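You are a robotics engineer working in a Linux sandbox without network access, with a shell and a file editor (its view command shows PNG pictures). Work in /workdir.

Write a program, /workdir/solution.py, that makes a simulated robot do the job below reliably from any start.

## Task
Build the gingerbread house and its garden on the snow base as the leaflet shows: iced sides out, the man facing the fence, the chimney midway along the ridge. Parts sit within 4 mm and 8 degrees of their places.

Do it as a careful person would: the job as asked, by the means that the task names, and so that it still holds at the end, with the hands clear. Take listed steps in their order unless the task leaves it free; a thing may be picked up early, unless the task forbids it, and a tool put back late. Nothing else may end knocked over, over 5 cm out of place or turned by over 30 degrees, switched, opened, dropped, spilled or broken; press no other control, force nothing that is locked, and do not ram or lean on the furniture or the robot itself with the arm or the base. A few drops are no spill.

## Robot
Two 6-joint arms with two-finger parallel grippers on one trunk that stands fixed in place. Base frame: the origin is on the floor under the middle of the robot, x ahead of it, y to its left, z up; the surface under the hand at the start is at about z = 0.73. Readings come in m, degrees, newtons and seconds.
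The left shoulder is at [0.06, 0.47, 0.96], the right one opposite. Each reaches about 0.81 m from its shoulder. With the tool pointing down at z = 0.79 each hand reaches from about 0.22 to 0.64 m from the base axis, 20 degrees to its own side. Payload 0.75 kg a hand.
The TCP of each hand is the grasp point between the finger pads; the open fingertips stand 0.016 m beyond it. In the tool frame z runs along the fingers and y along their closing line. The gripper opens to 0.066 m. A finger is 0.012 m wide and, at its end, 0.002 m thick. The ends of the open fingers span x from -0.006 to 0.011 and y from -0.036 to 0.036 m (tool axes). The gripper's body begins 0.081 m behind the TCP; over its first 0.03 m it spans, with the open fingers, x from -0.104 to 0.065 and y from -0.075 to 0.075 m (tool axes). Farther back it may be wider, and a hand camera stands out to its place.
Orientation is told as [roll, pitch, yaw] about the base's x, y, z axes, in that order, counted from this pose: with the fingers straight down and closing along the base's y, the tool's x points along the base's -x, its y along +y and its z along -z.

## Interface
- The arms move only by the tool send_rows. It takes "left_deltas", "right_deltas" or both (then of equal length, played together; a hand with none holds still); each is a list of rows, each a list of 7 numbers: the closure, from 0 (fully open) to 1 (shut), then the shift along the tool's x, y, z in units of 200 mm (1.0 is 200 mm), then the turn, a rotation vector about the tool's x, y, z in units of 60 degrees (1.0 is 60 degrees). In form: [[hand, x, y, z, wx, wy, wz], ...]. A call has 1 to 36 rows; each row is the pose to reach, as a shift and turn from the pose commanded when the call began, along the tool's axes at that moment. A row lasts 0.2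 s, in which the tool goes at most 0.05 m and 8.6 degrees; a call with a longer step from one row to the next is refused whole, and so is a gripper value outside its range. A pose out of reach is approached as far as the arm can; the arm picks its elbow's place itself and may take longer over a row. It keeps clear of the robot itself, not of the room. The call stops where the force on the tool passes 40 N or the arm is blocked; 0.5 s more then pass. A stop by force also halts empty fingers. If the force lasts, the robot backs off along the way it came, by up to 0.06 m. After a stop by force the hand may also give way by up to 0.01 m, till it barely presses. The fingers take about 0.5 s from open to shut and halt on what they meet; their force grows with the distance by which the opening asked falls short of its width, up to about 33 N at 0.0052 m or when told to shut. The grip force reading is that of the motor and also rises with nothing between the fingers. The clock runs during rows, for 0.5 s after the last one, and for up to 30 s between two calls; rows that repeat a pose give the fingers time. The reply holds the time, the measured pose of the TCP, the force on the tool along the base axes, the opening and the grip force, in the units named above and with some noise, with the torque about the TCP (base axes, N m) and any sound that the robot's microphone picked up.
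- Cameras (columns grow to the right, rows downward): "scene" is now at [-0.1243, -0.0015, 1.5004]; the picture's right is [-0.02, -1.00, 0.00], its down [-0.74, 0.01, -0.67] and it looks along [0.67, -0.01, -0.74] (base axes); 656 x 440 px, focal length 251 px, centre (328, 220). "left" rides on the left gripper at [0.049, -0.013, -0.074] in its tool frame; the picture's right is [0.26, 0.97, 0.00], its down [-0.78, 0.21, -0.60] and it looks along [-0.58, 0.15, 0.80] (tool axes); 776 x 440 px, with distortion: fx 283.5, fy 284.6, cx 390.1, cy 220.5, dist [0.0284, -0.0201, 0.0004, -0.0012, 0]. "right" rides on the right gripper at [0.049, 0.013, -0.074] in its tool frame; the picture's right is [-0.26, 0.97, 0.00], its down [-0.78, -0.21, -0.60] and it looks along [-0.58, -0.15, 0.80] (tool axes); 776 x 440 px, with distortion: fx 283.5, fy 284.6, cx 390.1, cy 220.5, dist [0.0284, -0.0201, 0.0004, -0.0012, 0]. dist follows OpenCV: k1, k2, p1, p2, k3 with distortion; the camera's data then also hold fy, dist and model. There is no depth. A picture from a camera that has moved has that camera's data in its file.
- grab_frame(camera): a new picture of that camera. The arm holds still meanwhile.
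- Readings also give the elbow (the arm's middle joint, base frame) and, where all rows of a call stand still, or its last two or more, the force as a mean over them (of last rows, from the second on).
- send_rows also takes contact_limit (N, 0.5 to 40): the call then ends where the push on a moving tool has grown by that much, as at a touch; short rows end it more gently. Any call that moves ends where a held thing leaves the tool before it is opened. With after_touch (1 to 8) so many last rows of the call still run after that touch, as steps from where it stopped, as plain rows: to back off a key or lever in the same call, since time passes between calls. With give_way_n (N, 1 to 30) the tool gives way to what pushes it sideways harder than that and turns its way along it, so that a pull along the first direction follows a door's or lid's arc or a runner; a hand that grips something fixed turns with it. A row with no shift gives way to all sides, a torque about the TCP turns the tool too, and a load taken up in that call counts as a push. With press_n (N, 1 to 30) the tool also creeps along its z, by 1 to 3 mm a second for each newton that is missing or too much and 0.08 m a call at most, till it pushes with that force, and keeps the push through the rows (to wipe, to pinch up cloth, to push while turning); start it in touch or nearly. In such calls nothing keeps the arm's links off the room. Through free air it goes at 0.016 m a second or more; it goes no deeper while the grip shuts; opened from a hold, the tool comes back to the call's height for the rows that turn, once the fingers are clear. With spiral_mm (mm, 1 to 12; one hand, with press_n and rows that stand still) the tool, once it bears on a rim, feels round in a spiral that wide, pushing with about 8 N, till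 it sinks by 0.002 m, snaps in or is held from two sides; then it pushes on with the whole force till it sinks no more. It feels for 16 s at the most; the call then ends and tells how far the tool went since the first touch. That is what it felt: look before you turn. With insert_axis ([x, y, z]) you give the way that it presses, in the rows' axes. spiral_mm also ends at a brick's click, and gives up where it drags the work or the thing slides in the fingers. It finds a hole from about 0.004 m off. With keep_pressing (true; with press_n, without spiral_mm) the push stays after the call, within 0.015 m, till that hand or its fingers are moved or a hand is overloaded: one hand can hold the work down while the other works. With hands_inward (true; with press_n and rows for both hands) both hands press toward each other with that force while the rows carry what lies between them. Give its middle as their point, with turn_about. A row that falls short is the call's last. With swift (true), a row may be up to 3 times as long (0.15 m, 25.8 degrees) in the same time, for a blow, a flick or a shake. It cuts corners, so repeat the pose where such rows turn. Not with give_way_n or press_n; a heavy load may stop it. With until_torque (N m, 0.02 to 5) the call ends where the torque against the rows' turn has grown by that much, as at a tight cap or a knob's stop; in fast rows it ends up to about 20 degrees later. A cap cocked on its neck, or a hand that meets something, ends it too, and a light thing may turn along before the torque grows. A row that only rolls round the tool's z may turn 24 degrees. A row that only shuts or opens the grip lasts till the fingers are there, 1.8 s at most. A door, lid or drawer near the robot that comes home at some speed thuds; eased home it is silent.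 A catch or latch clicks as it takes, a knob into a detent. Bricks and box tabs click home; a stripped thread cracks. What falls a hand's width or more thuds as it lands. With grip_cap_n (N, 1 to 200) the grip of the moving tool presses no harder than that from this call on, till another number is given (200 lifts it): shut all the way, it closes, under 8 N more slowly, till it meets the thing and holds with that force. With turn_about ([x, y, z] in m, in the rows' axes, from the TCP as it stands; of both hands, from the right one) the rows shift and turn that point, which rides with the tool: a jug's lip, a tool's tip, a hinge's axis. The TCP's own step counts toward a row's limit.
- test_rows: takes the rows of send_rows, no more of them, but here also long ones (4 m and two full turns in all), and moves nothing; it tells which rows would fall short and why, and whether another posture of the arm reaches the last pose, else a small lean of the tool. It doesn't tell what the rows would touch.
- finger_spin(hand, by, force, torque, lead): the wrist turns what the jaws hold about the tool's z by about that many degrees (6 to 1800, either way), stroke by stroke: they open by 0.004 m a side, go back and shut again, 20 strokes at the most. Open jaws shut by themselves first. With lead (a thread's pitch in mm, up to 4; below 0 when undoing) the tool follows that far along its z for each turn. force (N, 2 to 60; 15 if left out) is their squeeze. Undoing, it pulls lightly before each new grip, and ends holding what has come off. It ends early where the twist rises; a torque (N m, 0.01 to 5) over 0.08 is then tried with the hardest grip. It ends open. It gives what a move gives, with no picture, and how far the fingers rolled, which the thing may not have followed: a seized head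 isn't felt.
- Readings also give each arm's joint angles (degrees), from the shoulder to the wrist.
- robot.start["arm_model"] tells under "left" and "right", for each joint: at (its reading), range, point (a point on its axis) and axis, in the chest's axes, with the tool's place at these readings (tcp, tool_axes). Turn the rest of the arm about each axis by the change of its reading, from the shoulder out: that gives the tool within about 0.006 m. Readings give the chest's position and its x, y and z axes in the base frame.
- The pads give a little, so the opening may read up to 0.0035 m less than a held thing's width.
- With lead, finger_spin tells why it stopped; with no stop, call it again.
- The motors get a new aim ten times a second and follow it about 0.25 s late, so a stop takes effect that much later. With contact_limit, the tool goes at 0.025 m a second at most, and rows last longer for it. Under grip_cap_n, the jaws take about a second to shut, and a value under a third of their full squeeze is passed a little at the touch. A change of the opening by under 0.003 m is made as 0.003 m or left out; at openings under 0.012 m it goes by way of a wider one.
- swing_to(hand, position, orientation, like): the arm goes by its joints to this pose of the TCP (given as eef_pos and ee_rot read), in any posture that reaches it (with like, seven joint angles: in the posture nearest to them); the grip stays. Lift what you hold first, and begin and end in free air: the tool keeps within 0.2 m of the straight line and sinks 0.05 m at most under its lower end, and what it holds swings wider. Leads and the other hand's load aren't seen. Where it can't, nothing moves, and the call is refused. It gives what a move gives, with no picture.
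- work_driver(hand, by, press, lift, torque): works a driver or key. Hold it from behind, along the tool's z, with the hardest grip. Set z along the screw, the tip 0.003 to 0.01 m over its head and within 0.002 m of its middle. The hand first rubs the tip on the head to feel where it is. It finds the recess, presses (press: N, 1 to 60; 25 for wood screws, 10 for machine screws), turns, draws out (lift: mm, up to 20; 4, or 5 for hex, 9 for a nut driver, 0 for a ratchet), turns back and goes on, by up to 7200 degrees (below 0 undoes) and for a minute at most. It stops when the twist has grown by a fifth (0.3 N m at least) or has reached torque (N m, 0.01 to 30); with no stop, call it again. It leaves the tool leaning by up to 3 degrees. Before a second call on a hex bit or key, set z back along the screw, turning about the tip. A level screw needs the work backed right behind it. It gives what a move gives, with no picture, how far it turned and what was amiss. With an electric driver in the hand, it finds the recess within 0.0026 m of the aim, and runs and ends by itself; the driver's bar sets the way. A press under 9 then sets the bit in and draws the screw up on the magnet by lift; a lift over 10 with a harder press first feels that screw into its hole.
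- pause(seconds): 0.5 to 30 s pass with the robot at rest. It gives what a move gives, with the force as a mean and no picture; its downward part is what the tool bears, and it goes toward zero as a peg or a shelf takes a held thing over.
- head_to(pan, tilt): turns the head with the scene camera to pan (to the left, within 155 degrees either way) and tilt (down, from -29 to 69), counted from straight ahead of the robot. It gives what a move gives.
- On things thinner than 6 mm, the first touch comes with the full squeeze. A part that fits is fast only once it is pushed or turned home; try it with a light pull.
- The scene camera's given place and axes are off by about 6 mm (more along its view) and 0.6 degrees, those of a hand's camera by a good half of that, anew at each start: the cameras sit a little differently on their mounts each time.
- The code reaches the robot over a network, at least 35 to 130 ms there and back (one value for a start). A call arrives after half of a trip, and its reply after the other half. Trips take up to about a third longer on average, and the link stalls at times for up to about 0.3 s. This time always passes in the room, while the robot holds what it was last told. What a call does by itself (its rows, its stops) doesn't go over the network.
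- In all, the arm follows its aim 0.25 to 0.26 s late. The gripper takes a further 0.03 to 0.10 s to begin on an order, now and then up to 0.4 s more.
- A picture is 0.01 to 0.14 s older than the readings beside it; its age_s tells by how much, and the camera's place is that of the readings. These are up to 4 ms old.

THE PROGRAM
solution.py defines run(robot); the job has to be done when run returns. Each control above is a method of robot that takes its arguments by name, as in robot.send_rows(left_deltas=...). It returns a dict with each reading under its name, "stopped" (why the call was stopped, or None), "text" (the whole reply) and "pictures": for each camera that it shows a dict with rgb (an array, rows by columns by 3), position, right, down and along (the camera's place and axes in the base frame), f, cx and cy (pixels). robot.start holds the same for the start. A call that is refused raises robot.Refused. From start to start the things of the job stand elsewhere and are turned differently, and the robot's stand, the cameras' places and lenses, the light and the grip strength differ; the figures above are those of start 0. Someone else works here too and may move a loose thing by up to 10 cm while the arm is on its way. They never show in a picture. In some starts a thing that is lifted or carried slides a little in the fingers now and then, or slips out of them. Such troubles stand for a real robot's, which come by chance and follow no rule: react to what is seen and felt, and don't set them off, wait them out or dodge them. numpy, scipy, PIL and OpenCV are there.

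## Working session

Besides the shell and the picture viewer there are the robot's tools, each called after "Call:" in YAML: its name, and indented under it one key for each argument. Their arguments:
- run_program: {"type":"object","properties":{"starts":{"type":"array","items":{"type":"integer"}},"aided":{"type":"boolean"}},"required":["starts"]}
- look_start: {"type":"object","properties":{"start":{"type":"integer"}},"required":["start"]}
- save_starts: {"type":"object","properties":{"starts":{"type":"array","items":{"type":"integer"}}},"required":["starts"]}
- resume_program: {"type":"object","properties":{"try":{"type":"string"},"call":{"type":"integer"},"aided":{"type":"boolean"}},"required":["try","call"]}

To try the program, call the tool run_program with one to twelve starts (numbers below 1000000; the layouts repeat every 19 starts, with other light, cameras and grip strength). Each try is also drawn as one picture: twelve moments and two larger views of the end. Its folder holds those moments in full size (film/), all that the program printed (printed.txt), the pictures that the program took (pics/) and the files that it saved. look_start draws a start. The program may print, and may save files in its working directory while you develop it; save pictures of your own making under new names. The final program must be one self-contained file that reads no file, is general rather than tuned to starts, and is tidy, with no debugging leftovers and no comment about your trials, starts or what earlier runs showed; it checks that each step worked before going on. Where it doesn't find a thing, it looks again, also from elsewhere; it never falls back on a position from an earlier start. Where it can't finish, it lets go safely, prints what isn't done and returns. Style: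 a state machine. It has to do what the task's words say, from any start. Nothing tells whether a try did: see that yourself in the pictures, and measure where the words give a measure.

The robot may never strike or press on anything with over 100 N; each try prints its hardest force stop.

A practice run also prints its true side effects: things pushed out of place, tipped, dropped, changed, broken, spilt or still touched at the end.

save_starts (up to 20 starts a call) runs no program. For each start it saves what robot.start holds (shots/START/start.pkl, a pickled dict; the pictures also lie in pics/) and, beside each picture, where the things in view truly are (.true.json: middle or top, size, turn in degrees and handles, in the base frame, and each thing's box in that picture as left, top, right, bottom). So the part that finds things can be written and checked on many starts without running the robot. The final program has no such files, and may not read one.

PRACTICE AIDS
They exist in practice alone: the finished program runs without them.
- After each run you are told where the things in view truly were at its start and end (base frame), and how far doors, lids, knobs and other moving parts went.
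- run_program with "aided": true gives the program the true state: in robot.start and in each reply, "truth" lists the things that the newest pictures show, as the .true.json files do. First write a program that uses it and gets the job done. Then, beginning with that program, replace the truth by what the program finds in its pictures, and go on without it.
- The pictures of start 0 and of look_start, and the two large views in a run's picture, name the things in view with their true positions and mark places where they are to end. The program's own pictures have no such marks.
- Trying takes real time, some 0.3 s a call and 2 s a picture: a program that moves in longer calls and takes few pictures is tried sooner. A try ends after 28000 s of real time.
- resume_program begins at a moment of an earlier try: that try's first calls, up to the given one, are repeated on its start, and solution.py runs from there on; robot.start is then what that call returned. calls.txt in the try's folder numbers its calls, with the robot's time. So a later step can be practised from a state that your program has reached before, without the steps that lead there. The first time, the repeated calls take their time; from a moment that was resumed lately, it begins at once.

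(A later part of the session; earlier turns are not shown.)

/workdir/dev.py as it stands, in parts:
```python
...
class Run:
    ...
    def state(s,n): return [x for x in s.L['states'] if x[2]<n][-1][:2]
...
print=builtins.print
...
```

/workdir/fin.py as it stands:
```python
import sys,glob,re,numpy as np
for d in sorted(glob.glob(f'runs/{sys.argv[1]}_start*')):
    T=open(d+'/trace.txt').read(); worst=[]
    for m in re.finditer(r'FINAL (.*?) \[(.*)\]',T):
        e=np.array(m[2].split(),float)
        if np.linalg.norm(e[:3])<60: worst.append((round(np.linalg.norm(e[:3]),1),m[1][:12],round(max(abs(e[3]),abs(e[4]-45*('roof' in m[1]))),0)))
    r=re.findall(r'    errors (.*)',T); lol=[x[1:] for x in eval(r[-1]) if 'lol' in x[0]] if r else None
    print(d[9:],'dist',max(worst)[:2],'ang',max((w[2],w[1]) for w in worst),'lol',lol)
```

Call:
run_program:
  starts: [215,234,212,213,216,219,221,224,226,209,211,218]
  aided: true

```text
start 215: the program ran to its end; ended at 1126 s after 718 calls; force stops 0; side effects: none; picture: runs/052_start215/film.png
truly, at the start (base frame, m): snow base middle [0.371, 0.117, 0.746], turned -88.0 degrees; gingerbread side wall middle [0.357, 0.335, 0.776], turned -90.0 degrees; gingerbread side wall middle [0.409, 0.335, 0.776], turned -90.0 degrees; gingerbread front gable middle [0.617, 0.335, 0.797], turned -90.0 degrees; gingerbread back gable middle [0.565, 0.335, 0.797], turned -90.0 degrees; gingerbread roof panel middle [0.461, 0.335, 0.784], turned -90.0 degrees; gingerbread roof panel middle [0.513, 0.335, 0.784], turned -90.0 degrees; gingerbread chimney middle [0.567, -0.325, 0.773], turned -90.0 degrees; forked tree half middle [0.432, -0.235, 0.771], turned -90.0 degrees; pointed tree half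 middle [0.497, -0.235, 0.774], turned -90.0 degrees; forked tree half middle [0.432, -0.325, 0.771], turned -90.0 degrees; pointed tree half middle [0.497, -0.325, 0.774], turned -90.0 degrees; gingerbread fence middle [0.367, -0.231, 0.76], turned -90.0 degrees; gingerbread fence middle [0.367, -0.329, 0.76], turned -90.0 degrees; gingerbread man middle [0.562, -0.223, 0.771], turned -90.0 degrees; red lollipop middle [0.629, -0.315, 0.772], turned -90.0 degrees
truly, at the end (base frame, m): snow base middle [0.427, -0.001, 0.746], turned -39.0 degrees; gingerbread side wall middle [0.484, -0.002, 0.782], turned 51.0 degrees; gingerbread side wall middle [0.414, 0.054, 0.782], turned -129.0 degrees; gingerbread front gable middle [0.424, -0.005, 0.813], turned -39.0 degrees; gingerbread back gable middle [0.474, 0.057, 0.813], turned 141.0 degrees; gingerbread roof panel middle [0.477, 0.003, 0.841], turned 51.0 degrees; gingerbread roof panel middle [0.421, 0.05, 0.841], turned -129.0 degrees; gingerbread chimney middle [0.449, 0.027, 0.89], turned -39.0 degrees; forked tree half middle [0.482, -0.095, 0.776], turned 141.0 degrees; pointed tree half middle [0.482, -0.094, 0.79], turned -129.0 degrees; forked tree half middle [0.324, 0.031, 0.776], turned 141.0 degrees; pointed tree half middle [0.324, 0.032, 0.79], turned -129.0 degrees; gingerbread fence middle [0.324, -0.041, 0.765], turned -39.0 degrees; gingerbread fence middle [0.412, -0.11, 0.765], turned -39.0 degrees; gingerbread man middle [0.366, -0.019, 0.777], turned -39.0 degrees; red lollipop middle [0.556, -0.014, 0.777], turned -145.0 degrees
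NOTES 517 right loll j0 BAD; 549 right loll j0 BAD; 595 hand lolli; 610 hand lolli
OFF [] calls 718 t 1125.9 real 1923 cpu 154

start 234: the program ran to its end; ended at 1380 s after 918 calls; force stops 0; side effects: none; picture: runs/052_start234/film.png
truly, at the start (base frame, m): snow base middle [0.371, 0.117, 0.746], turned -88.0 degrees; gingerbread side wall middle [0.357, 0.335, 0.776], turned -90.0 degrees; gingerbread side wall middle [0.409, 0.335, 0.776], turned -90.0 degrees; gingerbread front gable middle [0.617, 0.335, 0.797], turned -90.0 degrees; gingerbread back gable middle [0.565, 0.335, 0.797], turned -90.0 degrees; gingerbread roof panel middle [0.461, 0.335, 0.784], turned -90.0 degrees; gingerbread roof panel middle [0.513, 0.335, 0.784], turned -90.0 degrees; gingerbread chimney middle [0.567, -0.325, 0.773], turned -90.0 degrees; forked tree half middle [0.432, -0.235, 0.771], turned -90.0 degrees; pointed tree half middle [0.497, -0.235, 0.774], turned -90.0 degrees; forked tree half middle [0.432, -0.325, 0.771], turned -90.0 degrees; pointed tree half middle [0.497, -0.325, 0.774], turned -90.0 degrees; gingerbread fence middle [0.367, -0.231, 0.76], turned -90.0 degrees; gingerbread fence middle [0.367, -0.329, 0.76], turned -90.0 degrees; gingerbread man middle [0.562, -0.223, 0.771], turned -90.0 degrees; red lollipop middle [0.629, -0.315, 0.772], turned -90.0 degrees
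truly, at the end (base frame, m): snow base middle [0.431, -0.002, 0.746], turned -40.0 degrees; gingerbread side wall middle [0.419, 0.054, 0.782], turned -130.0 degrees; gingerbread side wall middle [0.488, -0.004, 0.782], turned 50.0 degrees; gingerbread front gable middle [0.428, -0.005, 0.813], turned -40.0 degrees; gingerbread back gable middle [0.479, 0.056, 0.813], turned 140.0 degrees; gingerbread roof panel middle [0.425, 0.048, 0.841], turned -130.0 degrees; gingerbread roof panel middle [0.481, 0.002, 0.841], turned 50.0 degrees; gingerbread chimney middle [0.452, 0.025, 0.89], turned -40.0 degrees; forked tree half middle [0.328, 0.033, 0.776], turned 140.0 degrees; pointed tree half middle [0.329, 0.033, 0.79], turned -130.0 degrees; forked tree half middle [0.483, -0.098, 0.776], turned 141.0 degrees; pointed tree half middle [0.483, -0.097, 0.79], turned -130.0 degrees; gingerbread fence middle [0.328, -0.039, 0.765], turned -40.0 degrees; gingerbread fence middle [0.413, -0.111, 0.765], turned -40.0 degrees; gingerbread man middle [0.37, -0.019, 0.777], turned -41.0 degrees; red lollipop middle [0.558, -0.018, 0.777], turned -102.0 degrees
NOTES 517 right loll j0 BAD; 559 right loll j0 BAD; 611 right loll j0 BAD; 649 right loll j0 BAD; 702 right loll j0 BAD; 770 hand lolli; 786 hand lolli; 908 right fenc j3
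OFF [] calls 918 t 1379.6 real 2492 cpu 180

start 212: the program ran to its end; ended at 1270 s after 799 calls; force stops 0; side effects: none; picture: runs/052_start212/film.png
truly, at the start (base frame, m): snow base middle [0.546, 0.036, 0.746], turned 90.0 degrees; gingerbread side wall middle [0.409, 0.327, 0.776], turned -90.0 degrees; gingerbread side wall middle [0.461, 0.327, 0.776], turned -90.0 degrees; gingerbread front gable middle [0.669, 0.326, 0.797], turned -90.0 degrees; gingerbread back gable middle [0.617, 0.326, 0.797], turned -90.0 degrees; gingerbread roof panel middle [0.513, 0.327, 0.784], turned -90.0 degrees; gingerbread roof panel middle [0.565, 0.327, 0.784], turned -90.0 degrees; gingerbread chimney middle [0.617, -0.334, 0.773], turned -90.0 degrees; forked tree half middle [0.482, -0.243, 0.771], turned -90.0 degrees; pointed tree half middle [0.547, -0.243, 0.774], turned -90.0 degrees; forked tree half middle [0.482, -0.333, 0.771], turned -90.0 degrees; pointed tree half middle [0.547, -0.333, 0.774], turned -90.0 degrees; gingerbread fence middle [0.417, -0.239, 0.76], turned -90.0 degrees; gingerbread fence middle [0.417, -0.337, 0.76], turned -90.0 degrees; gingerbread man middle [0.612, -0.231, 0.771], turned -90.0 degrees; red lollipop middle [0.679, -0.324, 0.772], turned -90.0 degrees
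truly, at the end (base frame, m): snow base middle [0.45, 0.005, 0.746], turned -38.0 degrees; gingerbread side wall middle [0.437, 0.061, 0.782], turned -128.0 degrees; gingerbread side wall middle [0.507, 0.005, 0.782], turned 52.0 degrees; gingerbread front gable middle [0.447, 0.002, 0.813], turned -38.0 degrees; gingerbread back gable middle [0.496, 0.065, 0.813], turned 142.0 degrees; gingerbread roof panel middle [0.443, 0.056, 0.841], turned -128.0 degrees; gingerbread roof panel middle [0.5, 0.011, 0.841], turned 52.0 degrees; gingerbread chimney middle [0.471, 0.033, 0.89], turned -38.0 degrees; forked tree half middle [0.346, 0.036, 0.776], turned -38.0 degrees; pointed tree half middle [0.346, 0.036, 0.79], turned -128.0 degrees; forked tree half middle [0.505, -0.089, 0.776], turned -38.0 degrees; pointed tree half middle [0.505, -0.089, 0.79], turned 52.0 degrees; gingerbread fence middle [0.436, -0.104, 0.765], turned -38.0 degrees; gingerbread fence middle [0.348, -0.035, 0.765], turned -38.0 degrees; gingerbread man middle [0.39, -0.014, 0.777], turned -38.0 degrees; red lollipop middle [0.578, -0.007, 0.777], turned -27.0 degrees
NOTES 353 right roof j3 BAD; 353 pres roof; 361 right roof j3; 659 hand lolli; 761 left fence j3
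OFF [] calls 799 t 1269.9 real 2214 cpu 182

start 213: the program ran to its end; ended at 1172 s after 765 calls; force stops 0; side effects: none; picture: runs/052_start213/film.png
truly, at the start (base frame, m): snow base middle [0.471, 0.028, 0.746], turned -131.0 degrees; gingerbread side wall middle [0.407, 0.335, 0.776], turned -90.0 degrees; gingerbread side wall middle [0.459, 0.335, 0.776], turned -90.0 degrees; gingerbread front gable middle [0.667, 0.335, 0.797], turned -90.0 degrees; gingerbread back gable middle [0.615, 0.335, 0.797], turned -90.0 degrees; gingerbread roof panel middle [0.511, 0.335, 0.784], turned -90.0 degrees; gingerbread roof panel middle [0.563, 0.335, 0.784], turned -90.0 degrees; gingerbread chimney middle [0.617, -0.325, 0.773], turned -90.0 degrees; forked tree half middle [0.482, -0.235, 0.771], turned -90.0 degrees; pointed tree half middle [0.547, -0.235, 0.774], turned -90.0 degrees; forked tree half middle [0.482, -0.325, 0.771], turned -90.0 degrees; pointed tree half middle [0.547, -0.325, 0.774], turned -90.0 degrees; gingerbread fence middle [0.417, -0.231, 0.76], turned -90.0 degrees; gingerbread fence middle [0.417, -0.329, 0.76], turned -90.0 degrees; gingerbread man middle [0.612, -0.223, 0.771], turned -90.0 degrees; red lollipop middle [0.679, -0.315, 0.772], turned -90.0 degrees
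truly, at the end (base frame, m): snow base middle [0.448, 0.004, 0.746], turned -41.0 degrees; gingerbread side wall middle [0.505, 0.002, 0.782], turned 49.0 degrees; gingerbread side wall middle [0.437, 0.061, 0.782], turned -131.0 degrees; gingerbread front gable middle [0.444, 0.001, 0.813], turned -41.0 degrees; gingerbread back gable middle [0.496, 0.062, 0.813], turned 139.0 degrees; gingerbread roof panel middle [0.443, 0.056, 0.841], turned -131.0 degrees; gingerbread roof panel middle [0.498, 0.008, 0.841], turned 49.0 degrees; gingerbread chimney middle [0.47, 0.031, 0.89], turned -41.0 degrees; forked tree half middle [0.346, 0.041, 0.776], turned -41.0 degrees; pointed tree half middle [0.345, 0.042, 0.79], turned -130.0 degrees; forked tree half middle [0.5, -0.092, 0.776], turned -41.0 degrees; pointed tree half middle [0.501, -0.092, 0.79], turned -131.0 degrees; gingerbread fence middle [0.428, -0.104, 0.765], turned -41.0 degrees; gingerbread fence middle [0.344, -0.031, 0.765], turned -41.0 degrees; gingerbread man middle [0.388, -0.012, 0.777], turned -41.0 degrees; red lollipop middle [0.576, -0.012, 0.777], turned -59.0 degrees
NOTES 232 right roof j1 BAD; 232 pres roof; 572 right loll j0 BAD; 587 stopped in row 5 (right hand): the; 623 hand lolli; 639 hand lolli
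OFF [] calls 765 t 1172.0 real 2099 cpu 157

start 216: the program ran to its end; ended at 1208 s after 818 calls; force stops 0; side effects: none; picture: runs/052_start216/film.png
truly, at the start (base frame, m): snow base middle [0.4, 0.073, 0.746], turned -50.0 degrees; gingerbread side wall middle [0.257, 0.335, 0.776], turned -90.0 degrees; gingerbread side wall middle [0.309, 0.335, 0.776], turned -90.0 degrees; gingerbread front gable middle [0.517, 0.335, 0.797], turned -90.0 degrees; gingerbread back gable middle [0.465, 0.335, 0.797], turned -90.0 degrees; gingerbread roof panel middle [0.361, 0.335, 0.784], turned -90.0 degrees; gingerbread roof panel middle [0.413, 0.335, 0.784], turned -90.0 degrees; gingerbread chimney middle [0.467, -0.325, 0.773], turned -90.0 degrees; forked tree half middle [0.332, -0.235, 0.771], turned -90.0 degrees; pointed tree half middle [0.397, -0.235, 0.774], turned -90.0 degrees; forked tree half middle [0.332, -0.325, 0.771], turned -90.0 degrees; pointed tree half middle [0.397, -0.325, 0.774], turned -90.0 degrees; gingerbread fence middle [0.267, -0.231, 0.76], turned -90.0 degrees; gingerbread fence middle [0.267, -0.329, 0.76], turned -90.0 degrees; gingerbread man middle [0.462, -0.223, 0.771], turned -90.0 degrees; red lollipop middle [0.529, -0.315, 0.772], turned -90.0 degrees
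truly, at the end (base frame, m): snow base middle [0.422, -0.001, 0.746], turned -39.0 degrees; gingerbread side wall middle [0.48, -0.002, 0.782], turned 51.0 degrees; gingerbread side wall middle [0.41, 0.055, 0.782], turned -129.0 degrees; gingerbread front gable middle [0.419, -0.004, 0.813], turned -39.0 degrees; gingerbread back gable middle [0.469, 0.058, 0.813], turned 141.0 degrees; gingerbread roof panel middle [0.473, 0.004, 0.841], turned 51.0 degrees; gingerbread roof panel middle [0.416, 0.05, 0.841], turned -129.0 degrees; gingerbread chimney middle [0.444, 0.027, 0.89], turned -39.0 degrees; forked tree half middle [0.317, 0.033, 0.776], turned 141.0 degrees; pointed tree half middle [0.475, -0.096, 0.79], turned -129.0 degrees; forked tree half middle [0.475, -0.096, 0.776], turned -39.0 degrees; pointed tree half middle [0.317, 0.033, 0.79], turned -129.0 degrees; gingerbread fence middle [0.319, -0.039, 0.765], turned -39.0 degrees; gingerbread fence middle [0.406, -0.109, 0.765], turned -39.0 degrees; gingerbread man middle [0.361, -0.018, 0.777], turned -39.0 degrees; red lollipop middle [0.55, -0.014, 0.777], turned -116.0 degrees
NOTES 560 right loll j0 BAD; 630 left lolli j0 BAD; 683 left lolli j0 BAD; 707 hand lolli
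OFF [] calls 818 t 1208.0 real 2158 cpu 169

start 219: the program ran to its end; ended at 1118 s after 735 calls; force stops 0; side effects: none; picture: runs/052_start219/film.png
truly, at the start (base frame, m): snow base middle [0.434, 0.023, 0.746], turned -25.0 degrees; gingerbread side wall middle [0.357, 0.335, 0.776], turned -90.0 degrees; gingerbread side wall middle [0.409, 0.335, 0.776], turned -90.0 degrees; gingerbread front gable middle [0.617, 0.335, 0.797], turned -90.0 degrees; gingerbread back gable middle [0.565, 0.335, 0.797], turned -90.0 degrees; gingerbread roof panel middle [0.461, 0.335, 0.784], turned -90.0 degrees; gingerbread roof panel middle [0.513, 0.335, 0.784], turned -90.0 degrees; gingerbread chimney middle [0.567, -0.325, 0.773], turned -90.0 degrees; forked tree half middle [0.432, -0.235, 0.771], turned -90.0 degrees; pointed tree half middle [0.497, -0.235, 0.774], turned -90.0 degrees; forked tree half middle [0.432, -0.325, 0.771], turned -90.0 degrees; pointed tree half middle [0.497, -0.325, 0.774], turned -90.0 degrees; gingerbread fence middle [0.367, -0.231, 0.76], turned -90.0 degrees; gingerbread fence middle [0.367, -0.329, 0.76], turned -90.0 degrees; gingerbread man middle [0.562, -0.223, 0.771], turned -90.0 degrees; red lollipop middle [0.629, -0.315, 0.772], turned -90.0 degrees
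truly, at the end (base frame, m): snow base middle [0.433, 0.005, 0.746], turned -38.0 degrees; gingerbread side wall middle [0.489, 0.005, 0.782], turned 52.0 degrees; gingerbread side wall middle [0.418, 0.061, 0.782], turned -128.0 degrees; gingerbread front gable middle [0.428, 0.002, 0.813], turned -38.0 degrees; gingerbread back gable middle [0.477, 0.065, 0.813], turned 142.0 degrees; gingerbread roof panel middle [0.481, 0.01, 0.841], turned 52.0 degrees; gingerbread roof panel middle [0.425, 0.056, 0.841], turned -128.0 degrees; gingerbread chimney middle [0.453, 0.033, 0.89], turned -38.0 degrees; forked tree half middle [0.489, -0.088, 0.776], turned -38.0 degrees; pointed tree half middle [0.328, 0.036, 0.79], turned -128.0 degrees; forked tree half middle [0.328, 0.036, 0.776], turned -38.0 degrees; pointed tree half middle [0.49, -0.088, 0.79], turned -128.0 degrees; gingerbread fence middle [0.419, -0.104, 0.765], turned -38.0 degrees; gingerbread fence middle [0.33, -0.035, 0.765], turned -38.0 degrees; gingerbread man middle [0.372, -0.014, 0.777], turned -38.0 degrees; red lollipop middle [0.561, -0.005, 0.777], turned -134.0 degrees
NOTES 552 right loll j0 BAD; 609 hand lolli; 625 hand lolli
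OFF [] calls 735 t 1117.8 real 1930 cpu 161

start 221: the program ran to its end; ended at 1059 s after 687 calls; force stops 0; side effects: none; picture: runs/052_start221/film.png
truly, at the start (base frame, m): snow base middle [0.444, 0.048, 0.746], turned -80.0 degrees; gingerbread side wall middle [0.357, 0.335, 0.776], turned -90.0 degrees; gingerbread side wall middle [0.409, 0.335, 0.776], turned -90.0 degrees; gingerbread front gable middle [0.617, 0.335, 0.797], turned -90.0 degrees; gingerbread back gable middle [0.565, 0.335, 0.797], turned -90.0 degrees; gingerbread roof panel middle [0.461, 0.335, 0.784], turned -90.0 degrees; gingerbread roof panel middle [0.513, 0.335, 0.784], turned -90.0 degrees; gingerbread chimney middle [0.567, -0.325, 0.773], turned -90.0 degrees; forked tree half middle [0.432, -0.235, 0.771], turned -90.0 degrees; pointed tree half middle [0.497, -0.235, 0.774], turned -90.0 degrees; forked tree half middle [0.432, -0.325, 0.771], turned -90.0 degrees; pointed tree half middle [0.497, -0.325, 0.774], turned -90.0 degrees; gingerbread fence middle [0.367, -0.231, 0.76], turned -90.0 degrees; gingerbread fence middle [0.367, -0.329, 0.76], turned -90.0 degrees; gingerbread man middle [0.562, -0.223, 0.771], turned -90.0 degrees; red lollipop middle [0.629, -0.315, 0.772], turned -90.0 degrees
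truly, at the end (base frame, m): snow base middle [0.426, 0.002, 0.746], turned -39.0 degrees; gingerbread side wall middle [0.413, 0.057, 0.782], turned -129.0 degrees; gingerbread side wall middle [0.483, 0.001, 0.782], turned 51.0 degrees; gingerbread front gable middle [0.422, -0.002, 0.813], turned -39.0 degrees; gingerbread back gable middle [0.472, 0.06, 0.813], turned 141.0 degrees; gingerbread roof panel middle [0.475, 0.006, 0.841], turned 51.0 degrees; gingerbread roof panel middle [0.42, 0.053, 0.841], turned -129.0 degrees; gingerbread chimney middle [0.447, 0.029, 0.89], turned -39.0 degrees; forked tree half middle [0.481, -0.094, 0.776], turned 141.0 degrees; pointed tree half middle [0.482, -0.094, 0.79], turned -129.0 degrees; forked tree half middle [0.321, 0.034, 0.776], turned -39.0 degrees; pointed tree half middle [0.322, 0.034, 0.79], turned -128.0 degrees; gingerbread fence middle [0.323, -0.038, 0.765], turned -39.0 degrees; gingerbread fence middle [0.412, -0.108, 0.765], turned -39.0 degrees; gingerbread man middle [0.366, -0.017, 0.777], turned -40.0 degrees; red lollipop middle [0.554, -0.011, 0.777], turned -59.0 degrees
NOTES 531 right loll j0 BAD; 577 hand lolli
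OFF [] calls 687 t 1058.8 real 1753 cpu 149

start 224: the program ran to its end; ended at 1256 s after 789 calls; force stops 0; side effects: none; picture: runs/052_start224/film.png
truly, at the start (base frame, m): snow base middle [0.401, 0.109, 0.746], turned -90.0 degrees; gingerbread side wall middle [0.257, 0.335, 0.776], turned -90.0 degrees; gingerbread side wall middle [0.309, 0.335, 0.776], turned -90.0 degrees; gingerbread front gable middle [0.517, 0.335, 0.797], turned -90.0 degrees; gingerbread back gable middle [0.465, 0.335, 0.797], turned -90.0 degrees; gingerbread roof panel middle [0.361, 0.335, 0.784], turned -90.0 degrees; gingerbread roof panel middle [0.413, 0.335, 0.784], turned -90.0 degrees; gingerbread chimney middle [0.467, -0.325, 0.773], turned -90.0 degrees; forked tree half middle [0.332, -0.235, 0.771], turned -90.0 degrees; pointed tree half middle [0.397, -0.235, 0.774], turned -90.0 degrees; forked tree half middle [0.332, -0.325, 0.771], turned -90.0 degrees; pointed tree half middle [0.397, -0.325, 0.774], turned -90.0 degrees; gingerbread fence middle [0.267, -0.231, 0.76], turned -90.0 degrees; gingerbread fence middle [0.267, -0.329, 0.76], turned -90.0 degrees; gingerbread man middle [0.462, -0.223, 0.771], turned -90.0 degrees; red lollipop middle [0.514, -0.342, 0.749], turned 13.0 degrees
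truly, at the end (base frame, m): snow base middle [0.435, 0.001, 0.746], turned -38.0 degrees; gingerbread side wall middle [0.421, 0.057, 0.782], turned -128.0 degrees; gingerbread side wall middle [0.492, 0.0, 0.782], turned 52.0 degrees; gingerbread front gable middle [0.432, -0.002, 0.813], turned -39.0 degrees; gingerbread back gable middle [0.481, 0.06, 0.813], turned 141.0 degrees; gingerbread roof panel middle [0.428, 0.052, 0.841], turned -129.0 degrees; gingerbread roof panel middle [0.484, 0.006, 0.841], turned 51.0 degrees; gingerbread chimney middle [0.456, 0.028, 0.89], turned 141.0 degrees; forked tree half middle [0.33, 0.033, 0.776], turned 142.0 degrees; pointed tree half middle [0.329, 0.033, 0.79], turned -128.0 degrees; forked tree half middle [0.489, -0.093, 0.776], turned 141.0 degrees; pointed tree half middle [0.489, -0.093, 0.79], turned -129.0 degrees; gingerbread fence middle [0.331, -0.039, 0.765], turned -38.0 degrees; gingerbread fence middle [0.419, -0.108, 0.765], turned -38.0 degrees; gingerbread man middle [0.373, -0.017, 0.777], turned -39.0 degrees; red lollipop middle [0.563, -0.01, 0.777], turned -33.0 degrees
NOTES 293 no clear way; 539 hand lolli; 554 hand lolli; 606 hand lolli; 622 hand lolli; 665 left lolli j0 BAD
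OFF [] calls 789 t 1256.4 real 2132 cpu 175

start 226: the program ran to its end; ended at 1434 s after 993 calls; force stops 0; side effects: none; picture: runs/052_start226/film.png
truly, at the start (base frame, m): snow base middle [0.42, -0.001, 0.746], turned -113.0 degrees; gingerbread side wall middle [0.307, 0.335, 0.776], turned -90.0 degrees; gingerbread side wall middle [0.359, 0.335, 0.776], turned -90.0 degrees; gingerbread front gable middle [0.567, 0.335, 0.797], turned -90.0 degrees; gingerbread back gable middle [0.515, 0.335, 0.797], turned -90.0 degrees; gingerbread roof panel middle [0.411, 0.335, 0.784], turned -90.0 degrees; gingerbread roof panel middle [0.463, 0.335, 0.784], turned -90.0 degrees; gingerbread chimney middle [0.517, -0.325, 0.773], turned -90.0 degrees; forked tree half middle [0.382, -0.235, 0.771], turned -90.0 degrees; pointed tree half middle [0.447, -0.235, 0.774], turned -90.0 degrees; forked tree half middle [0.382, -0.325, 0.771], turned -90.0 degrees; pointed tree half middle [0.447, -0.325, 0.774], turned -90.0 degrees; gingerbread fence middle [0.317, -0.231, 0.76], turned -90.0 degrees; gingerbread fence middle [0.317, -0.329, 0.76], turned -90.0 degrees; gingerbread man middle [0.512, -0.223, 0.771], turned -90.0 degrees; red lollipop middle [0.593, -0.341, 0.741], turned 118.0 degrees
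truly, at the end (base frame, m): snow base middle [0.428, -0.001, 0.746], turned -39.0 degrees; gingerbread side wall middle [0.485, -0.003, 0.782], turned 50.0 degrees; gingerbread side wall middle [0.416, 0.054, 0.782], turned -130.0 degrees; gingerbread front gable middle [0.424, -0.005, 0.813], turned -40.0 degrees; gingerbread back gable middle [0.475, 0.056, 0.813], turned 140.0 degrees; gingerbread roof panel middle [0.422, 0.049, 0.841], turned -130.0 degrees; gingerbread roof panel middle [0.478, 0.003, 0.841], turned 50.0 degrees; gingerbread chimney middle [0.45, 0.025, 0.89], turned -40.0 degrees; forked tree half middle [0.325, 0.032, 0.776], turned -39.0 degrees; pointed tree half middle [0.326, 0.032, 0.79], turned -129.0 degrees; forked tree half middle [0.482, -0.096, 0.776], turned -39.0 degrees; pointed tree half middle [0.482, -0.095, 0.79], turned -129.0 degrees; gingerbread fence middle [0.325, -0.039, 0.765], turned -39.0 degrees; gingerbread fence middle [0.412, -0.111, 0.765], turned -39.0 degrees; gingerbread man middle [0.367, -0.019, 0.777], turned -39.0 degrees; red lollipop middle [0.39, 0.121, 0.777], turned 23.0 degrees
NOTES 22 surv None; 525 hand lolli; 578 left lolli j0 BAD; 630 right loll j0 BAD; 671 right loll j0 BAD; 714 right loll j0 BAD; 751 right loll j0 BAD; 807 hand lolli; 863 left lolli j0 BAD; 954 left fence j3
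OFF [] calls 993 t 1433.5 real 2569 cpu 211

start 209: the program ran to its end; ended at 1303 s after 797 calls; force stops 0; side effects: none; picture: runs/052_start209/film.png
truly, at the start (base frame, m): snow base middle [0.443, 0.009, 0.746], turned 50.0 degrees; gingerbread side wall middle [0.357, 0.335, 0.776], turned -90.0 degrees; gingerbread side wall middle [0.409, 0.335, 0.776], turned -90.0 degrees; gingerbread front gable middle [0.617, 0.335, 0.797], turned -90.0 degrees; gingerbread back gable middle [0.565, 0.335, 0.797], turned -90.0 degrees; gingerbread roof panel middle [0.461, 0.335, 0.784], turned -90.0 degrees; gingerbread roof panel middle [0.513, 0.335, 0.784], turned -90.0 degrees; gingerbread chimney middle [0.567, -0.325, 0.773], turned -89.0 degrees; forked tree half middle [0.432, -0.235, 0.771], turned -90.0 degrees; pointed tree half middle [0.497, -0.235, 0.774], turned -90.0 degrees; forked tree half middle [0.432, -0.325, 0.771], turned -90.0 degrees; pointed tree half middle [0.497, -0.325, 0.774], turned -90.0 degrees; gingerbread fence middle [0.367, -0.231, 0.76], turned -90.0 degrees; gingerbread fence middle [0.367, -0.329, 0.76], turned -90.0 degrees; gingerbread man middle [0.562, -0.223, 0.771], turned -90.0 degrees; red lollipop middle [0.603, -0.312, 0.754], turned -153.0 degrees
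truly, at the end (base frame, m): snow base middle [0.426, 0.002, 0.746], turned -40.0 degrees; gingerbread side wall middle [0.483, 0.001, 0.782], turned 50.0 degrees; gingerbread side wall middle [0.415, 0.059, 0.782], turned -130.0 degrees; gingerbread front gable middle [0.423, 0.0, 0.813], turned -40.0 degrees; gingerbread back gable middle [0.475, 0.061, 0.813], turned 140.0 degrees; gingerbread roof panel middle [0.422, 0.054, 0.841], turned -130.0 degrees; gingerbread roof panel middle [0.477, 0.007, 0.841], turned 50.0 degrees; gingerbread chimney middle [0.45, 0.031, 0.89], turned -40.0 degrees; forked tree half middle [0.322, 0.037, 0.776], turned -40.0 degrees; pointed tree half middle [0.321, 0.037, 0.79], turned -130.0 degrees; forked tree half middle [0.478, -0.094, 0.776], turned -40.0 degrees; pointed tree half middle [0.478, -0.094, 0.79], turned -131.0 degrees; gingerbread fence middle [0.322, -0.035, 0.765], turned -40.0 degrees; gingerbread fence middle [0.408, -0.107, 0.765], turned -40.0 degrees; gingerbread man middle [0.365, -0.014, 0.777], turned -40.0 degrees; red lollipop middle [0.553, -0.014, 0.777], turned 140.0 degrees
NOTES 585 hand lolli; 600 hand lolli; 646 left lolli j0 BAD; 758 left fence j5
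OFF [] calls 797 t 1302.8 real 2223 cpu 177

start 211: the program ran to its end; ended at 1521 s after 987 calls; force stops 0; side effects: none; picture: runs/052_start211/film.png
truly, at the start (base frame, m): snow base middle [0.449, -0.002, 0.746], turned -117.0 degrees; gingerbread side wall middle [0.357, 0.335, 0.776], turned -90.0 degrees; gingerbread side wall middle [0.409, 0.335, 0.776], turned -90.0 degrees; gingerbread front gable middle [0.617, 0.335, 0.797], turned -90.0 degrees; gingerbread back gable middle [0.565, 0.335, 0.797], turned -90.0 degrees; gingerbread roof panel middle [0.461, 0.335, 0.784], turned -90.0 degrees; gingerbread roof panel middle [0.513, 0.335, 0.784], turned -90.0 degrees; gingerbread chimney middle [0.567, -0.325, 0.773], turned -90.0 degrees; forked tree half middle [0.432, -0.235, 0.771], turned -90.0 degrees; pointed tree half middle [0.497, -0.235, 0.774], turned -90.0 degrees; forked tree half middle [0.432, -0.325, 0.771], turned -90.0 degrees; pointed tree half middle [0.497, -0.325, 0.774], turned -90.0 degrees; gingerbread fence middle [0.367, -0.231, 0.76], turned -90.0 degrees; gingerbread fence middle [0.367, -0.329, 0.76], turned -90.0 degrees; gingerbread man middle [0.562, -0.223, 0.771], turned -90.0 degrees; red lollipop middle [0.629, -0.315, 0.772], turned -90.0 degrees
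truly, at the end (base frame, m): snow base middle [0.424, 0.004, 0.746], turned -38.0 degrees; gingerbread side wall middle [0.48, 0.004, 0.782], turned 52.0 degrees; gingerbread side wall middle [0.409, 0.06, 0.782], turned -128.0 degrees; gingerbread front gable middle [0.42, 0.001, 0.814], turned -38.0 degrees; gingerbread back gable middle [0.469, 0.064, 0.813], turned 142.0 degrees; gingerbread roof panel middle [0.416, 0.055, 0.841], turned -128.0 degrees; gingerbread roof panel middle [0.472, 0.01, 0.841], turned 52.0 degrees; gingerbread chimney middle [0.444, 0.032, 0.89], turned -38.0 degrees; forked tree half middle [0.479, -0.09, 0.776], turned -38.0 degrees; pointed tree half middle [0.319, 0.037, 0.79], turned -128.0 degrees; forked tree half middle [0.319, 0.036, 0.776], turned -38.0 degrees; pointed tree half middle [0.478, -0.089, 0.79], turned -129.0 degrees; gingerbread fence middle [0.409, -0.105, 0.765], turned -38.0 degrees; gingerbread fence middle [0.321, -0.036, 0.765], turned -39.0 degrees; gingerbread man middle [0.37, -0.038, 0.758], turned -147.0 degrees; red lollipop middle [0.552, -0.007, 0.777], turned -154.0 degrees
NOTES 257 right roof j3; 581 left lolli j0 BAD; 627 left lolli j0 BAD; 756 hand man; 757 note man; 839 right loll j0 BAD; 947 right loll j0 BAD; 986 not done: man
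OFF ['man'] calls 987 t 1521.1 real 2495 cpu 215

start 218: the program ran to its end; ended at 1563 s after 935 calls; force stops 0; side effects: none; picture: runs/052_start218/film.png
truly, at the start (base frame, m): snow base middle [0.5, 0.067, 0.746], turned 6.0 degrees; gingerbread side wall middle [0.357, 0.335, 0.776], turned -90.0 degrees; gingerbread side wall middle [0.409, 0.335, 0.776], turned -90.0 degrees; gingerbread front gable middle [0.617, 0.335, 0.797], turned -90.0 degrees; gingerbread back gable middle [0.565, 0.335, 0.797], turned -90.0 degrees; gingerbread roof panel middle [0.461, 0.335, 0.784], turned -90.0 degrees; gingerbread roof panel middle [0.513, 0.335, 0.784], turned -90.0 degrees; gingerbread chimney middle [0.567, -0.325, 0.773], turned -90.0 degrees; forked tree half middle [0.432, -0.235, 0.771], turned -90.0 degrees; pointed tree half middle [0.497, -0.235, 0.774], turned -90.0 degrees; forked tree half middle [0.432, -0.325, 0.771], turned -90.0 degrees; pointed tree half middle [0.497, -0.325, 0.774], turned -90.0 degrees; gingerbread fence middle [0.367, -0.231, 0.76], turned -90.0 degrees; gingerbread fence middle [0.367, -0.329, 0.76], turned -90.0 degrees; gingerbread man middle [0.562, -0.223, 0.771], turned -90.0 degrees; red lollipop middle [0.649, -0.316, 0.759], turned 101.0 degrees
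truly, at the end (base frame, m): snow base middle [0.425, 0.004, 0.746], turned -36.0 degrees; gingerbread side wall middle [0.409, 0.058, 0.782], turned -125.0 degrees; gingerbread side wall middle [0.482, 0.006, 0.782], turned 55.0 degrees; gingerbread front gable middle [0.422, 0.0, 0.813], turned -35.0 degrees; gingerbread back gable middle [0.468, 0.065, 0.813], turned 145.0 degrees; gingerbread roof panel middle [0.475, 0.011, 0.841], turned 54.0 degrees; gingerbread roof panel middle [0.415, 0.053, 0.841], turned -126.0 degrees; gingerbread chimney middle [0.445, 0.032, 0.89], turned -36.0 degrees; forked tree half middle [0.485, -0.088, 0.776], turned -36.0 degrees; pointed tree half middle [0.32, 0.031, 0.79], turned -126.0 degrees; forked tree half middle [0.319, 0.031, 0.776], turned 144.0 degrees; pointed tree half middle [0.484, -0.088, 0.79], turned 54.0 degrees; gingerbread fence middle [0.324, -0.04, 0.765], turned -36.0 degrees; gingerbread fence middle [0.415, -0.105, 0.765], turned -36.0 degrees; gingerbread man middle [0.366, -0.018, 0.777], turned -36.0 degrees; red lollipop middle [0.553, -0.003, 0.777], turned -176.0 degrees
NOTES 47 the finger tips miss the slot; 83 the finger tips miss the slot; 118 the finger tips miss the slot; 152 the finger tips miss the slot; 186 the finger tips miss the slot; 220 the finger tips miss the slot; 441 surv None; 486 surv None; 807 hand lolli
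OFF [] calls 935 t 1562.9 real 2532 cpu 183
```

```bash
cd /workdir; cp -r src old/src_052; python3 fin.py 052 2>&1 | cut -c1-200 | tail -14; grep -n "NOTE_DROP" -B16 -A34 runs/052_start211/trace.txt | cut -c1-170
```

```text
start209 dist (np.float64(3.0), 'left roof pa') ang (np.float64(1.0), 'right pointe') lol [(0.8, 1.0), (1.1, 0.2)]
start211 dist (np.float64(30.3), 'man') ang (np.float64(90.0), 'man') lol [(5.3, 6.2), (0.9, 0.7)]
start212 dist (np.float64(2.5), 'left roof pa') ang (np.float64(0.0), 'right wall') lol [(1.0, 0.3), (1.0, 0.2)]
start213 dist (np.float64(3.4), 'left roof pa') ang (np.float64(1.0), 'left pointed') lol [(1.1, 0.3), (0.9, 0.3)]
start215 dist (np.float64(2.4), 'right pointe') ang (np.float64(0.0), 'right wall') lol [(0.8, 0.5), (0.9, 0.4)]
start216 dist (np.float64(2.4), 'left roof pa') ang (np.float64(0.0), 'right wall') lol [(0.9, 0.4), (0.7, 0.2)]
start218 dist (np.float64(2.6), 'left roof pa') ang (np.float64(1.0), 'right wall') lol [(0.7, 1.1), (1.4, 1.9)]
start219 dist (np.float64(3.2), 'left roof pa') ang (np.float64(0.0), 'right wall') lol [(0.4, 0.7), (1.1, 0.0)]
start221 dist (np.float64(2.4), 'right fence') ang (np.float64(1.0), 'man') lol [(0.7, 0.7), (1.0, 0.3)]
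start224 dist (np.float64(2.5), 'left roof pa') ang (np.float64(2.0), 'right lollip') lol [(1.5, 1.8), (0.8, 0.5)]
start226 dist (np.float64(2.5), 'left pointed') ang (np.float64(1.0), 'right wall') lol [(1.6, 2.0), (0.8, 0.5)]
start234 dist (np.float64(2.3), 'left roof pa') ang (np.float64(1.0), 'right forked') lol [(1.0, 0.2), (0.7, 0.7)]
920-      mat ok | #746l e37 q1.00 s38 z2.4 d0.8/0.1
921-    berths [-9, -36]
922-    identify man near [408.5 -27.2 763.8] e54 [412.9 -28.8 757.2] [ 0.4 -0.3 10. ] true [410. -27. 758.] -115.0 90
923-CHOOSE [man] call 746 t=1190 real=1969 cpu=166
924-    grasp right [  20.3   30.4   16.8 -168.3   -2.4   45.1] 3.5  [412.9 -28.8 757.2]
925-APPROACH [man] call 746 t=1190 real=1970 cpu=167
926-      mat ok | #748r e17 q1.00 s13 z0.9 d0.8/0.2
927-      man ok | #748r e15 q0.68 s40 z1.1 d1.2/4.2
928-      mat NO | #751r e0 q0.00 s7 z0.0 d0.0/0.0
929-      man ok | #751r e17 q0.70 s31 z1.4 d0.6/0.7
930-GRIP [man] call 751 t=1206 real=1986 cpu=169
931-      man ok | #756r e6 q0.70 s21 z2.3 d2.3/1.6
932-    held [ 1.2  0.1  2.6 -0.6 -1.3  1.2] 8.0
933-STEER [man] call 756 t=1212 real=2002 cpu=169
934-HAND_OVER [man] call 756 t=1212 real=2002 cpu=169
935-   STOP 757 stopped in row 7 (right hand): the held thing left the tool; the commanded pose is now the measured one
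936:NOTE_DROP [man] call 757 t=1217 real=2011 cpu=171
937-CHOOSE [man] call 758 t=1219 real=2012 cpu=171
938-BEGIN_SEARCH [man] call 758 t=1219 real=2012 cpu=171
939-      mat ok | #760s e37 q0.99 s45 z1.0 d11.5/0.5
940-      base ok | #760s e21 q0.70 s36 z0.5 d0.3/0.0
941-SCAN [man] call 760 t=1223 real=2017 cpu=172
942-      base ok | #763r e52 q0.87 s170 z0.7 d0.8/0.2
943-      garden rack ok | #763r e32 q1.00 s31 z1.6 d0.8/0.1
944-      mat ok | #763r e38 q0.98 s40 z2.2 d0.9/0.1
945-EXAMINE [man] call 763 t=1230 real=2025 cpu=173
946-      base ok | #765r e44 q0.81 s149 z0.7 d0.7/0.2
947-      mat ok | #765r e13 q0.85 s13 z1.4 d0.6/0.1
948-      base ok | #767l e50 q0.89 s122 z1.3 d0.8/0.5
949-      garden rack ok | #767l e49 q0.99 s65 z1.8 d1.4/0.2
950-      block ok | #767l e9 q0.84 s7 z0.1 d0.1/0.0
951-      mat ok | #767l e25 q1.00 s20 z1.2 d0.3/0.1
952-    berths [-4, -44]
953-    identify man near [364.  -48.7 763.7] e46 [368.5 -52.  759.9] [-0.4 -0.9  9.9] true [364. -49. 758.] -142.0 90
954-CHOOSE [man] call 767 t=1242 real=2043 cpu=180
955-    grasp right [  -1.4   55.9   14.6  117.6 -119.8   27.2] 2.9  [368.5 -52.  759.9]
956-APPROACH [man] call 767 t=1242 real=2044 cpu=181
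957-      mat ok | #769r e14 q1.00 s10 z0.1 d0.2/0.0
958-      man ok | #769r e33 q0.84 s62 z1.6 d2.9/4.8
959-      mat NO | #771r e0 q0.00 s6 z0.0 d0.0/0.0
960-      man ok | #771r e31 q0.73 s83 z1.2 d0.5/1.1
961-GRIP [man] call 771 t=1256 real=2056 cpu=181
962-CHOOSE [man] call 777 t=1266 real=2083 cpu=181
963-    grasp right [   1.6   53.4   15.1  119.8 -118.7    4.2] 2.4  [367.2 -50.6 761.7]
964-APPROACH [man] call 777 t=1266 real=2083 cpu=182
965-      mat ok | #779r e16 q1.00 s10 z0.4 d0.4/0.1
966-      man ok | #779r e21 q0.73 s64 z2.4 d6.8/4.4
967-      mat NO | #781r e0 q0.00 s7 z0.0 d0.0/0.0
968-      man ok | #781r e30 q0.72 s77 z1.0 d0.7/1.1
969-GRIP [man] call 781 t=1270 real=2088 cpu=182
970-CHOOSE [man] call 786 t=1278 real=2102 cpu=182
```

```bash
cd /workdir; grep -n "^[A-Z_]* \[man\]" runs/052_start211/trace.txt | head -3; awk '/^CHOOSE \[.*\] call (6[5-9]|7[0-4])/{p=1} p' runs/052_start211/trace.txt | grep -v "nudge" | sed -n 1,75p | cut -c1-150
```

```text
536:APPROACH [man] call 456 t=731 real=1265 cpu=97
541:GRIP [man] call 461 t=738 real=1272 cpu=98
544:STEER [man] call 468 t=748 real=1288 cpu=98
CHOOSE [left lollipop] call 673 t=1058 real=1767 cpu=138
    grasp right [-3.7 29.  -0.  90.   0.   0. ] 0.0 final [ 369.1 -330.4  759.4]
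APPROACH [left fence] call 673 t=1058 real=1767 cpu=138
      garden rack ok | #675r e45 q0.83 s156 z0.8 d0.5/0.2
      fence ok | #675r e13 q0.71 s23 z1.5 d1.0/0.8
      garden rack ok | #677r e47 q0.83 s142 z0.7 d0.3/0.1
      fence ok | #677r e16 q0.68 s31 z0.5 d0.2/0.1
GRIP [left fence] call 677 t=1064 real=1773 cpu=139
      fence ok | #682r e17 q0.77 s30 z1.6 d0.8/2.0
    held [ 0.7 -0.4  1.8  1.9  0.3 -0.2] 5.9
STEER [left fence] call 682 t=1071 real=1785 cpu=139
BRING [left fence] call 682 t=1071 real=1785 cpu=139
POST [left fence] call 684 t=1076 real=1791 cpu=139
      base ok | #687l e47 q0.92 s87 z0.9 d0.8/0.3 | #688r e25 q0.72 s58 z1.3 d1.2/0.3
      fence ok | #687l e33 q0.90 s38 z1.2 d0.2/0.7 | #688r e27 q0.88 s29 z0.8 d0.1/0.6
    held [ 0.8 -0.4  1.7  2.  -0.2 -0.3] 5.9
ALIGN [left fence] call 688 t=1083 real=1803 cpu=140
      base ok | #690l e49 q0.93 s76 z0.7 d0.2/0.1 | #691r e25 q0.69 s61 z0.4 d0.2/0.0
      fence ok | #690l e30 q0.86 s36 z0.8 d0.2/0.3 | #691r e27 q0.91 s29 z2.0 d0.3/0.5
      seat #692 [-0.4 12.   2.3 -0.5 -0.1  0.2] [-1.8, -2.3, 0.7]
      seat #693 [-0.1 12.   0.5 -0.1  0.1 -0.1] [-0.4, 1.2, 0.4]
    held [ 1.  -0.2  1.6  1.6 -0.5 -0.2] 5.9
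INSERT [left fence] call 693 t=1088 real=1811 cpu=141
      seat #693 [-0.1 12.   0.5 -0.1  0.1 -0.1] [-0.4, 1.2, 0.4]
      seat #694 [ 0.7  3.7  0.6 -0.1 -0.  -0.2] [-0.8, -1.2, 1.0]
      seat #695 [ 0.6  0.3 -0.3  0.  -0.  -0.3] [-0.9, -1.3, 5.0]
      base ok | #696l e46 q0.90 s77 z0.6 d0.2/0.0 | #697r e31 q0.76 s65 z0.7 d0.4/0.1
      fence ok | #696l e23 q0.86 s22 z0.7 d0.3/0.3 | #697r e28 q0.91 s28 z1.2 d0.2/0.4
      seat #697 [ 0.6  0.2  0.1 -0.3 -0.1 -0.5] 
    held [ 1.  -0.3  1.4  1.9 -0.4 -0.2] 5.9
RELEASE [left fence] call 697 t=1092 real=1824 cpu=142
INSPECT [left fence] call 699 t=1096 real=1830 cpu=142
      base ok | #700l e49 q0.92 s80 z0.5 d0.1/0.1 | #701r e24 q0.70 s67 z1.5 d0.7/0.2
      fence ok | #700l e28 q0.91 s33 z1.1 d1.3/0.1 | #701r e19 q0.74 s29 z1.1 d1.6/1.0
    RESULT left fence True jams 1 [1.5 1. ] [ 0.6  1.2 -0.8] true [0.2 0.7 0.  0.  0. ]
CHOOSE [left fence] call 701 t=1096 real=1834 cpu=144
    grasp right [   6.4   28.1   -0.   -10.7 -122.   122. ] 0.2 final [ 368.7 -232.6  759.3]
APPROACH [right fence] call 701 t=1096 real=1834 cpu=144
      garden rack ok | #704r e32 q0.74 s135 z1.4 d0.8/0.5
      fence ok | #704r e13 q0.69 s23 z0.5 d0.4/0.3
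      garden rack ok | #706r e21 q0.64 s130 z3.6 d1.2/0.6
      fence ok | #706r e15 q0.66 s29 z1.2 d0.3/0.5
GRIP [right fence] call 706 t=1108 real=1846 cpu=145
      fence ok | #711r e20 q0.84 s28 z1.1 d1.2/1.2
    held [ 1.6 -0.1 -0.4  1.2 -0.   0.1] 5.9
STEER [right fence] call 711 t=1116 real=1857 cpu=145
BRING [right fence] call 711 t=1116 real=1857 cpu=145
POST [right fence] call 713 t=1120 real=1862 cpu=145
      base ok | #715l e31 q0.70 s176 z1.7 d1.1/0.4 | #716r e35 q0.90 s52 z1.0 d1.3/0.2
      fence ok | #715l e7 q0.60 s17 z1.5 d0.7/0.4 | #716r e26 q0.93 s24 z0.8 d0.3/0.4
    held [ 1.6 -0.  -0.3  1.  -0.   0. ] 5.9
ALIGN [right fence] call 716 t=1126 real=1876 cpu=147
      base ok | #718l e38 q0.72 s163 z1.1 d0.3/0.1 | #719r e34 q0.92 s39 z1.1 d0.2/0.1
      fence ok | #718l e4 q0.51 s17 z1.3 d0.3/0.2 | #719r e29 q0.95 s27 z0.6 d0.2/0.1
      seat #720 [ 0.1 14.5 -1.3  0.1 -0.1  0.2] [1.2, 1.0, 2.0]
    held [ 1.7  0.1 -0.4  0.9  0.2  0. ] 5.9
INSERT [right fence] call 722 t=1134 real=1887 cpu=148
      seat #722 [ 0.1 13.6  0.5 -0.1  0.5  0.1] [1.0, 1.4, -0.2]
      seat #723 [-0.4  5.4  0.6 -0.   0.3 -0.3] [-0.9, -0.1, 2.0]
      seat #724 [ 0.1 -0.9 -0.1  0.1  0.2 -0.3] [0.5, -0.8, 5.8]
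      base ok | #725l e40 q0.75 s160 z0.4 d0.3/0.1 | #726r e35 q0.95 s38 z1.0 d0.3/0.1
      fence ok | #725l e5 q0.55 s12 z0.8 d0.2/0.3 | #726r e23 q0.91 s25 z1.0 d0.2/0.3
      seat #726 [ 0.  -1.  -0.1  0.2  0.   0. ] 
    held [ 1.7  0.  -0.6  1.   0.4 -0. ] 5.9
RELEASE [right fence] call 726 t=1138 real=1899 cpu=149
INSPECT [right fence] call 728 t=1142 real=1907 cpu=149
      base ok | #729l e42 q0.76 s157 z0.2 d0.1/0.0 | #730r e35 q0.86 s50 z0.9 d0.4/0.1
      fence ok | #729l e10 q0.62 s20 z0.8 d1.0/0.3 | #730r e16 q0.73 s33 z1.0 d1.2/0.1
    RESULT right fence True jams 1 [1.1 0.3] [-0.2 -0.4 -1. ] true [-0.7 -0.1  0.   0.   0. ]
CHOOSE [right fence] call 730 t=1142 real=1909 cpu=150
REVIEW [None] call 730 t=1142 real=1909 cpu=150
      base ok | #732l e58 q0.99 s104 z0.7 d1.1/0.1
      garden rack ok | #732l e30 q0.85 s49 z1.3 d1.6/0.1
      block ok | #732l e3 q0.70 s3 z1.7 d1.4/0.2
      mat ok | #732l e18 q1.00 s35 z6.3 d4.3/0.3
```

```bash
cd /workdir; python3 - <<'E'
from dev import *
R=Run('052_start211'); last=None
for n,c in enumerate(R.calls,1):
    t=[x for x in c[2].get('truth') or [] if 'bread man' in x['name']] if c[0]=='grab_frame' else []
    if t:
        cur=np.r_[np.array(t[0]['centre'])*1000,t[0]['yaw'],t[0]['tilt']]
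        if n>455 and (last is None or np.abs(cur-last).max()>2.5): print(n,R.state(n),cur)
        last=cur
E
sed -n 535,580p runs/052_start211/trace.txt | grep -v "base ok" | cut -c1-150 | tail -22
```

```text
468 ('grip', 'man') [ 561. -225.  803.  -89.    1.]
473 ('post', 'man') [361. -16. 807. -38.   6.]
476 ('align', 'man') [361. -17. 794. -39.   6.]
487 ('insert', 'man') [361. -18. 777. -39.   5.]
491 ('inspect', 'man') [363. -16. 777. -38.   1.]
665 ('balance', 'left lollipop') [ 410.  -27.  758. -115.   90.]
756 ('grip', 'man') [ 394.  -37.  790. -112.   90.]
760 ('begin_search', 'man') [ 364.  -49.  758. -142.   90.]
779 ('approach', 'man') [ 359.  -51.  758. -144.   90.]
788 ('approach', 'man') [ 366.  -43.  758. -147.   90.]
802 ('approach', 'man') [ 370.  -38.  758. -147.   90.]
    held [2.1 0.1 3.1 0.5 1.  0.1] 6.6
INSERT [man] call 484 t=776 real=1334 cpu=101
      seat #484 [ 0.7 13.8 -0.3 -0.2 -0.2  0.1] [-0.9, -1.0, -1.8]
      seat #485 [ 0.7  7.1 -0.5 -0.1  0.3  0.2] [0.5, 0.2, 2.4]
      seat #486 [ 0.3  0.6 -0.3  0.1  0.  -0.1] [0.1, 0.9, 6.6]
      man ok | #487l e9 q0.99 s5 z0.6 d0.2/0.2 | #488r e9 q0.73 s12 z0.3 d0.1/0.2
      seat #488 [ 0.6  0.3 -0.1 -0.1  0.2  0. ] 
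    held [2.2 0.  3.  0.4 0.8 0.3] 6.6
RELEASE [man] call 488 t=781 real=1349 cpu=101
INSPECT [man] call 490 t=785 real=1358 cpu=101
      man ok | #491l e8 q0.89 s8 z2.3 d1.0/1.4 | #492r e13 q0.80 s19 z1.3 d1.8/1.6
    RESULT man True jams 1 [1.  1.4] [ 0.6 -0.7 -0.5] true [0.4 0.1 0.5 0.  1. ]
CHOOSE [man] call 492 t=785 real=1361 cpu=102
BEGIN_SEARCH [right lollipop] call 492 t=785 real=1361 cpu=102
      mat ok | #495s e38 q0.99 s45 z1.2 d9.9/0.5
SCAN [right lollipop] call 495 t=796 real=1369 cpu=102
      garden rack ok | #498r e56 q0.91 s163 z1.9 d1.3/0.2
      block ok | #498r e29 q0.78 s63 z2.4 d2.8/0.1
      mat ok | #498r e6 q0.92 s44 z7.5 d5.6/0.1
EXAMINE [right lollipop] call 498 t=802 real=1375 cpu=103
      garden rack ok | #500r e22 q0.63 s103 z1.6 d1.5/0.3
      block ok | #500r e23 q0.86 s34 z1.1 d0.6/0.0
```

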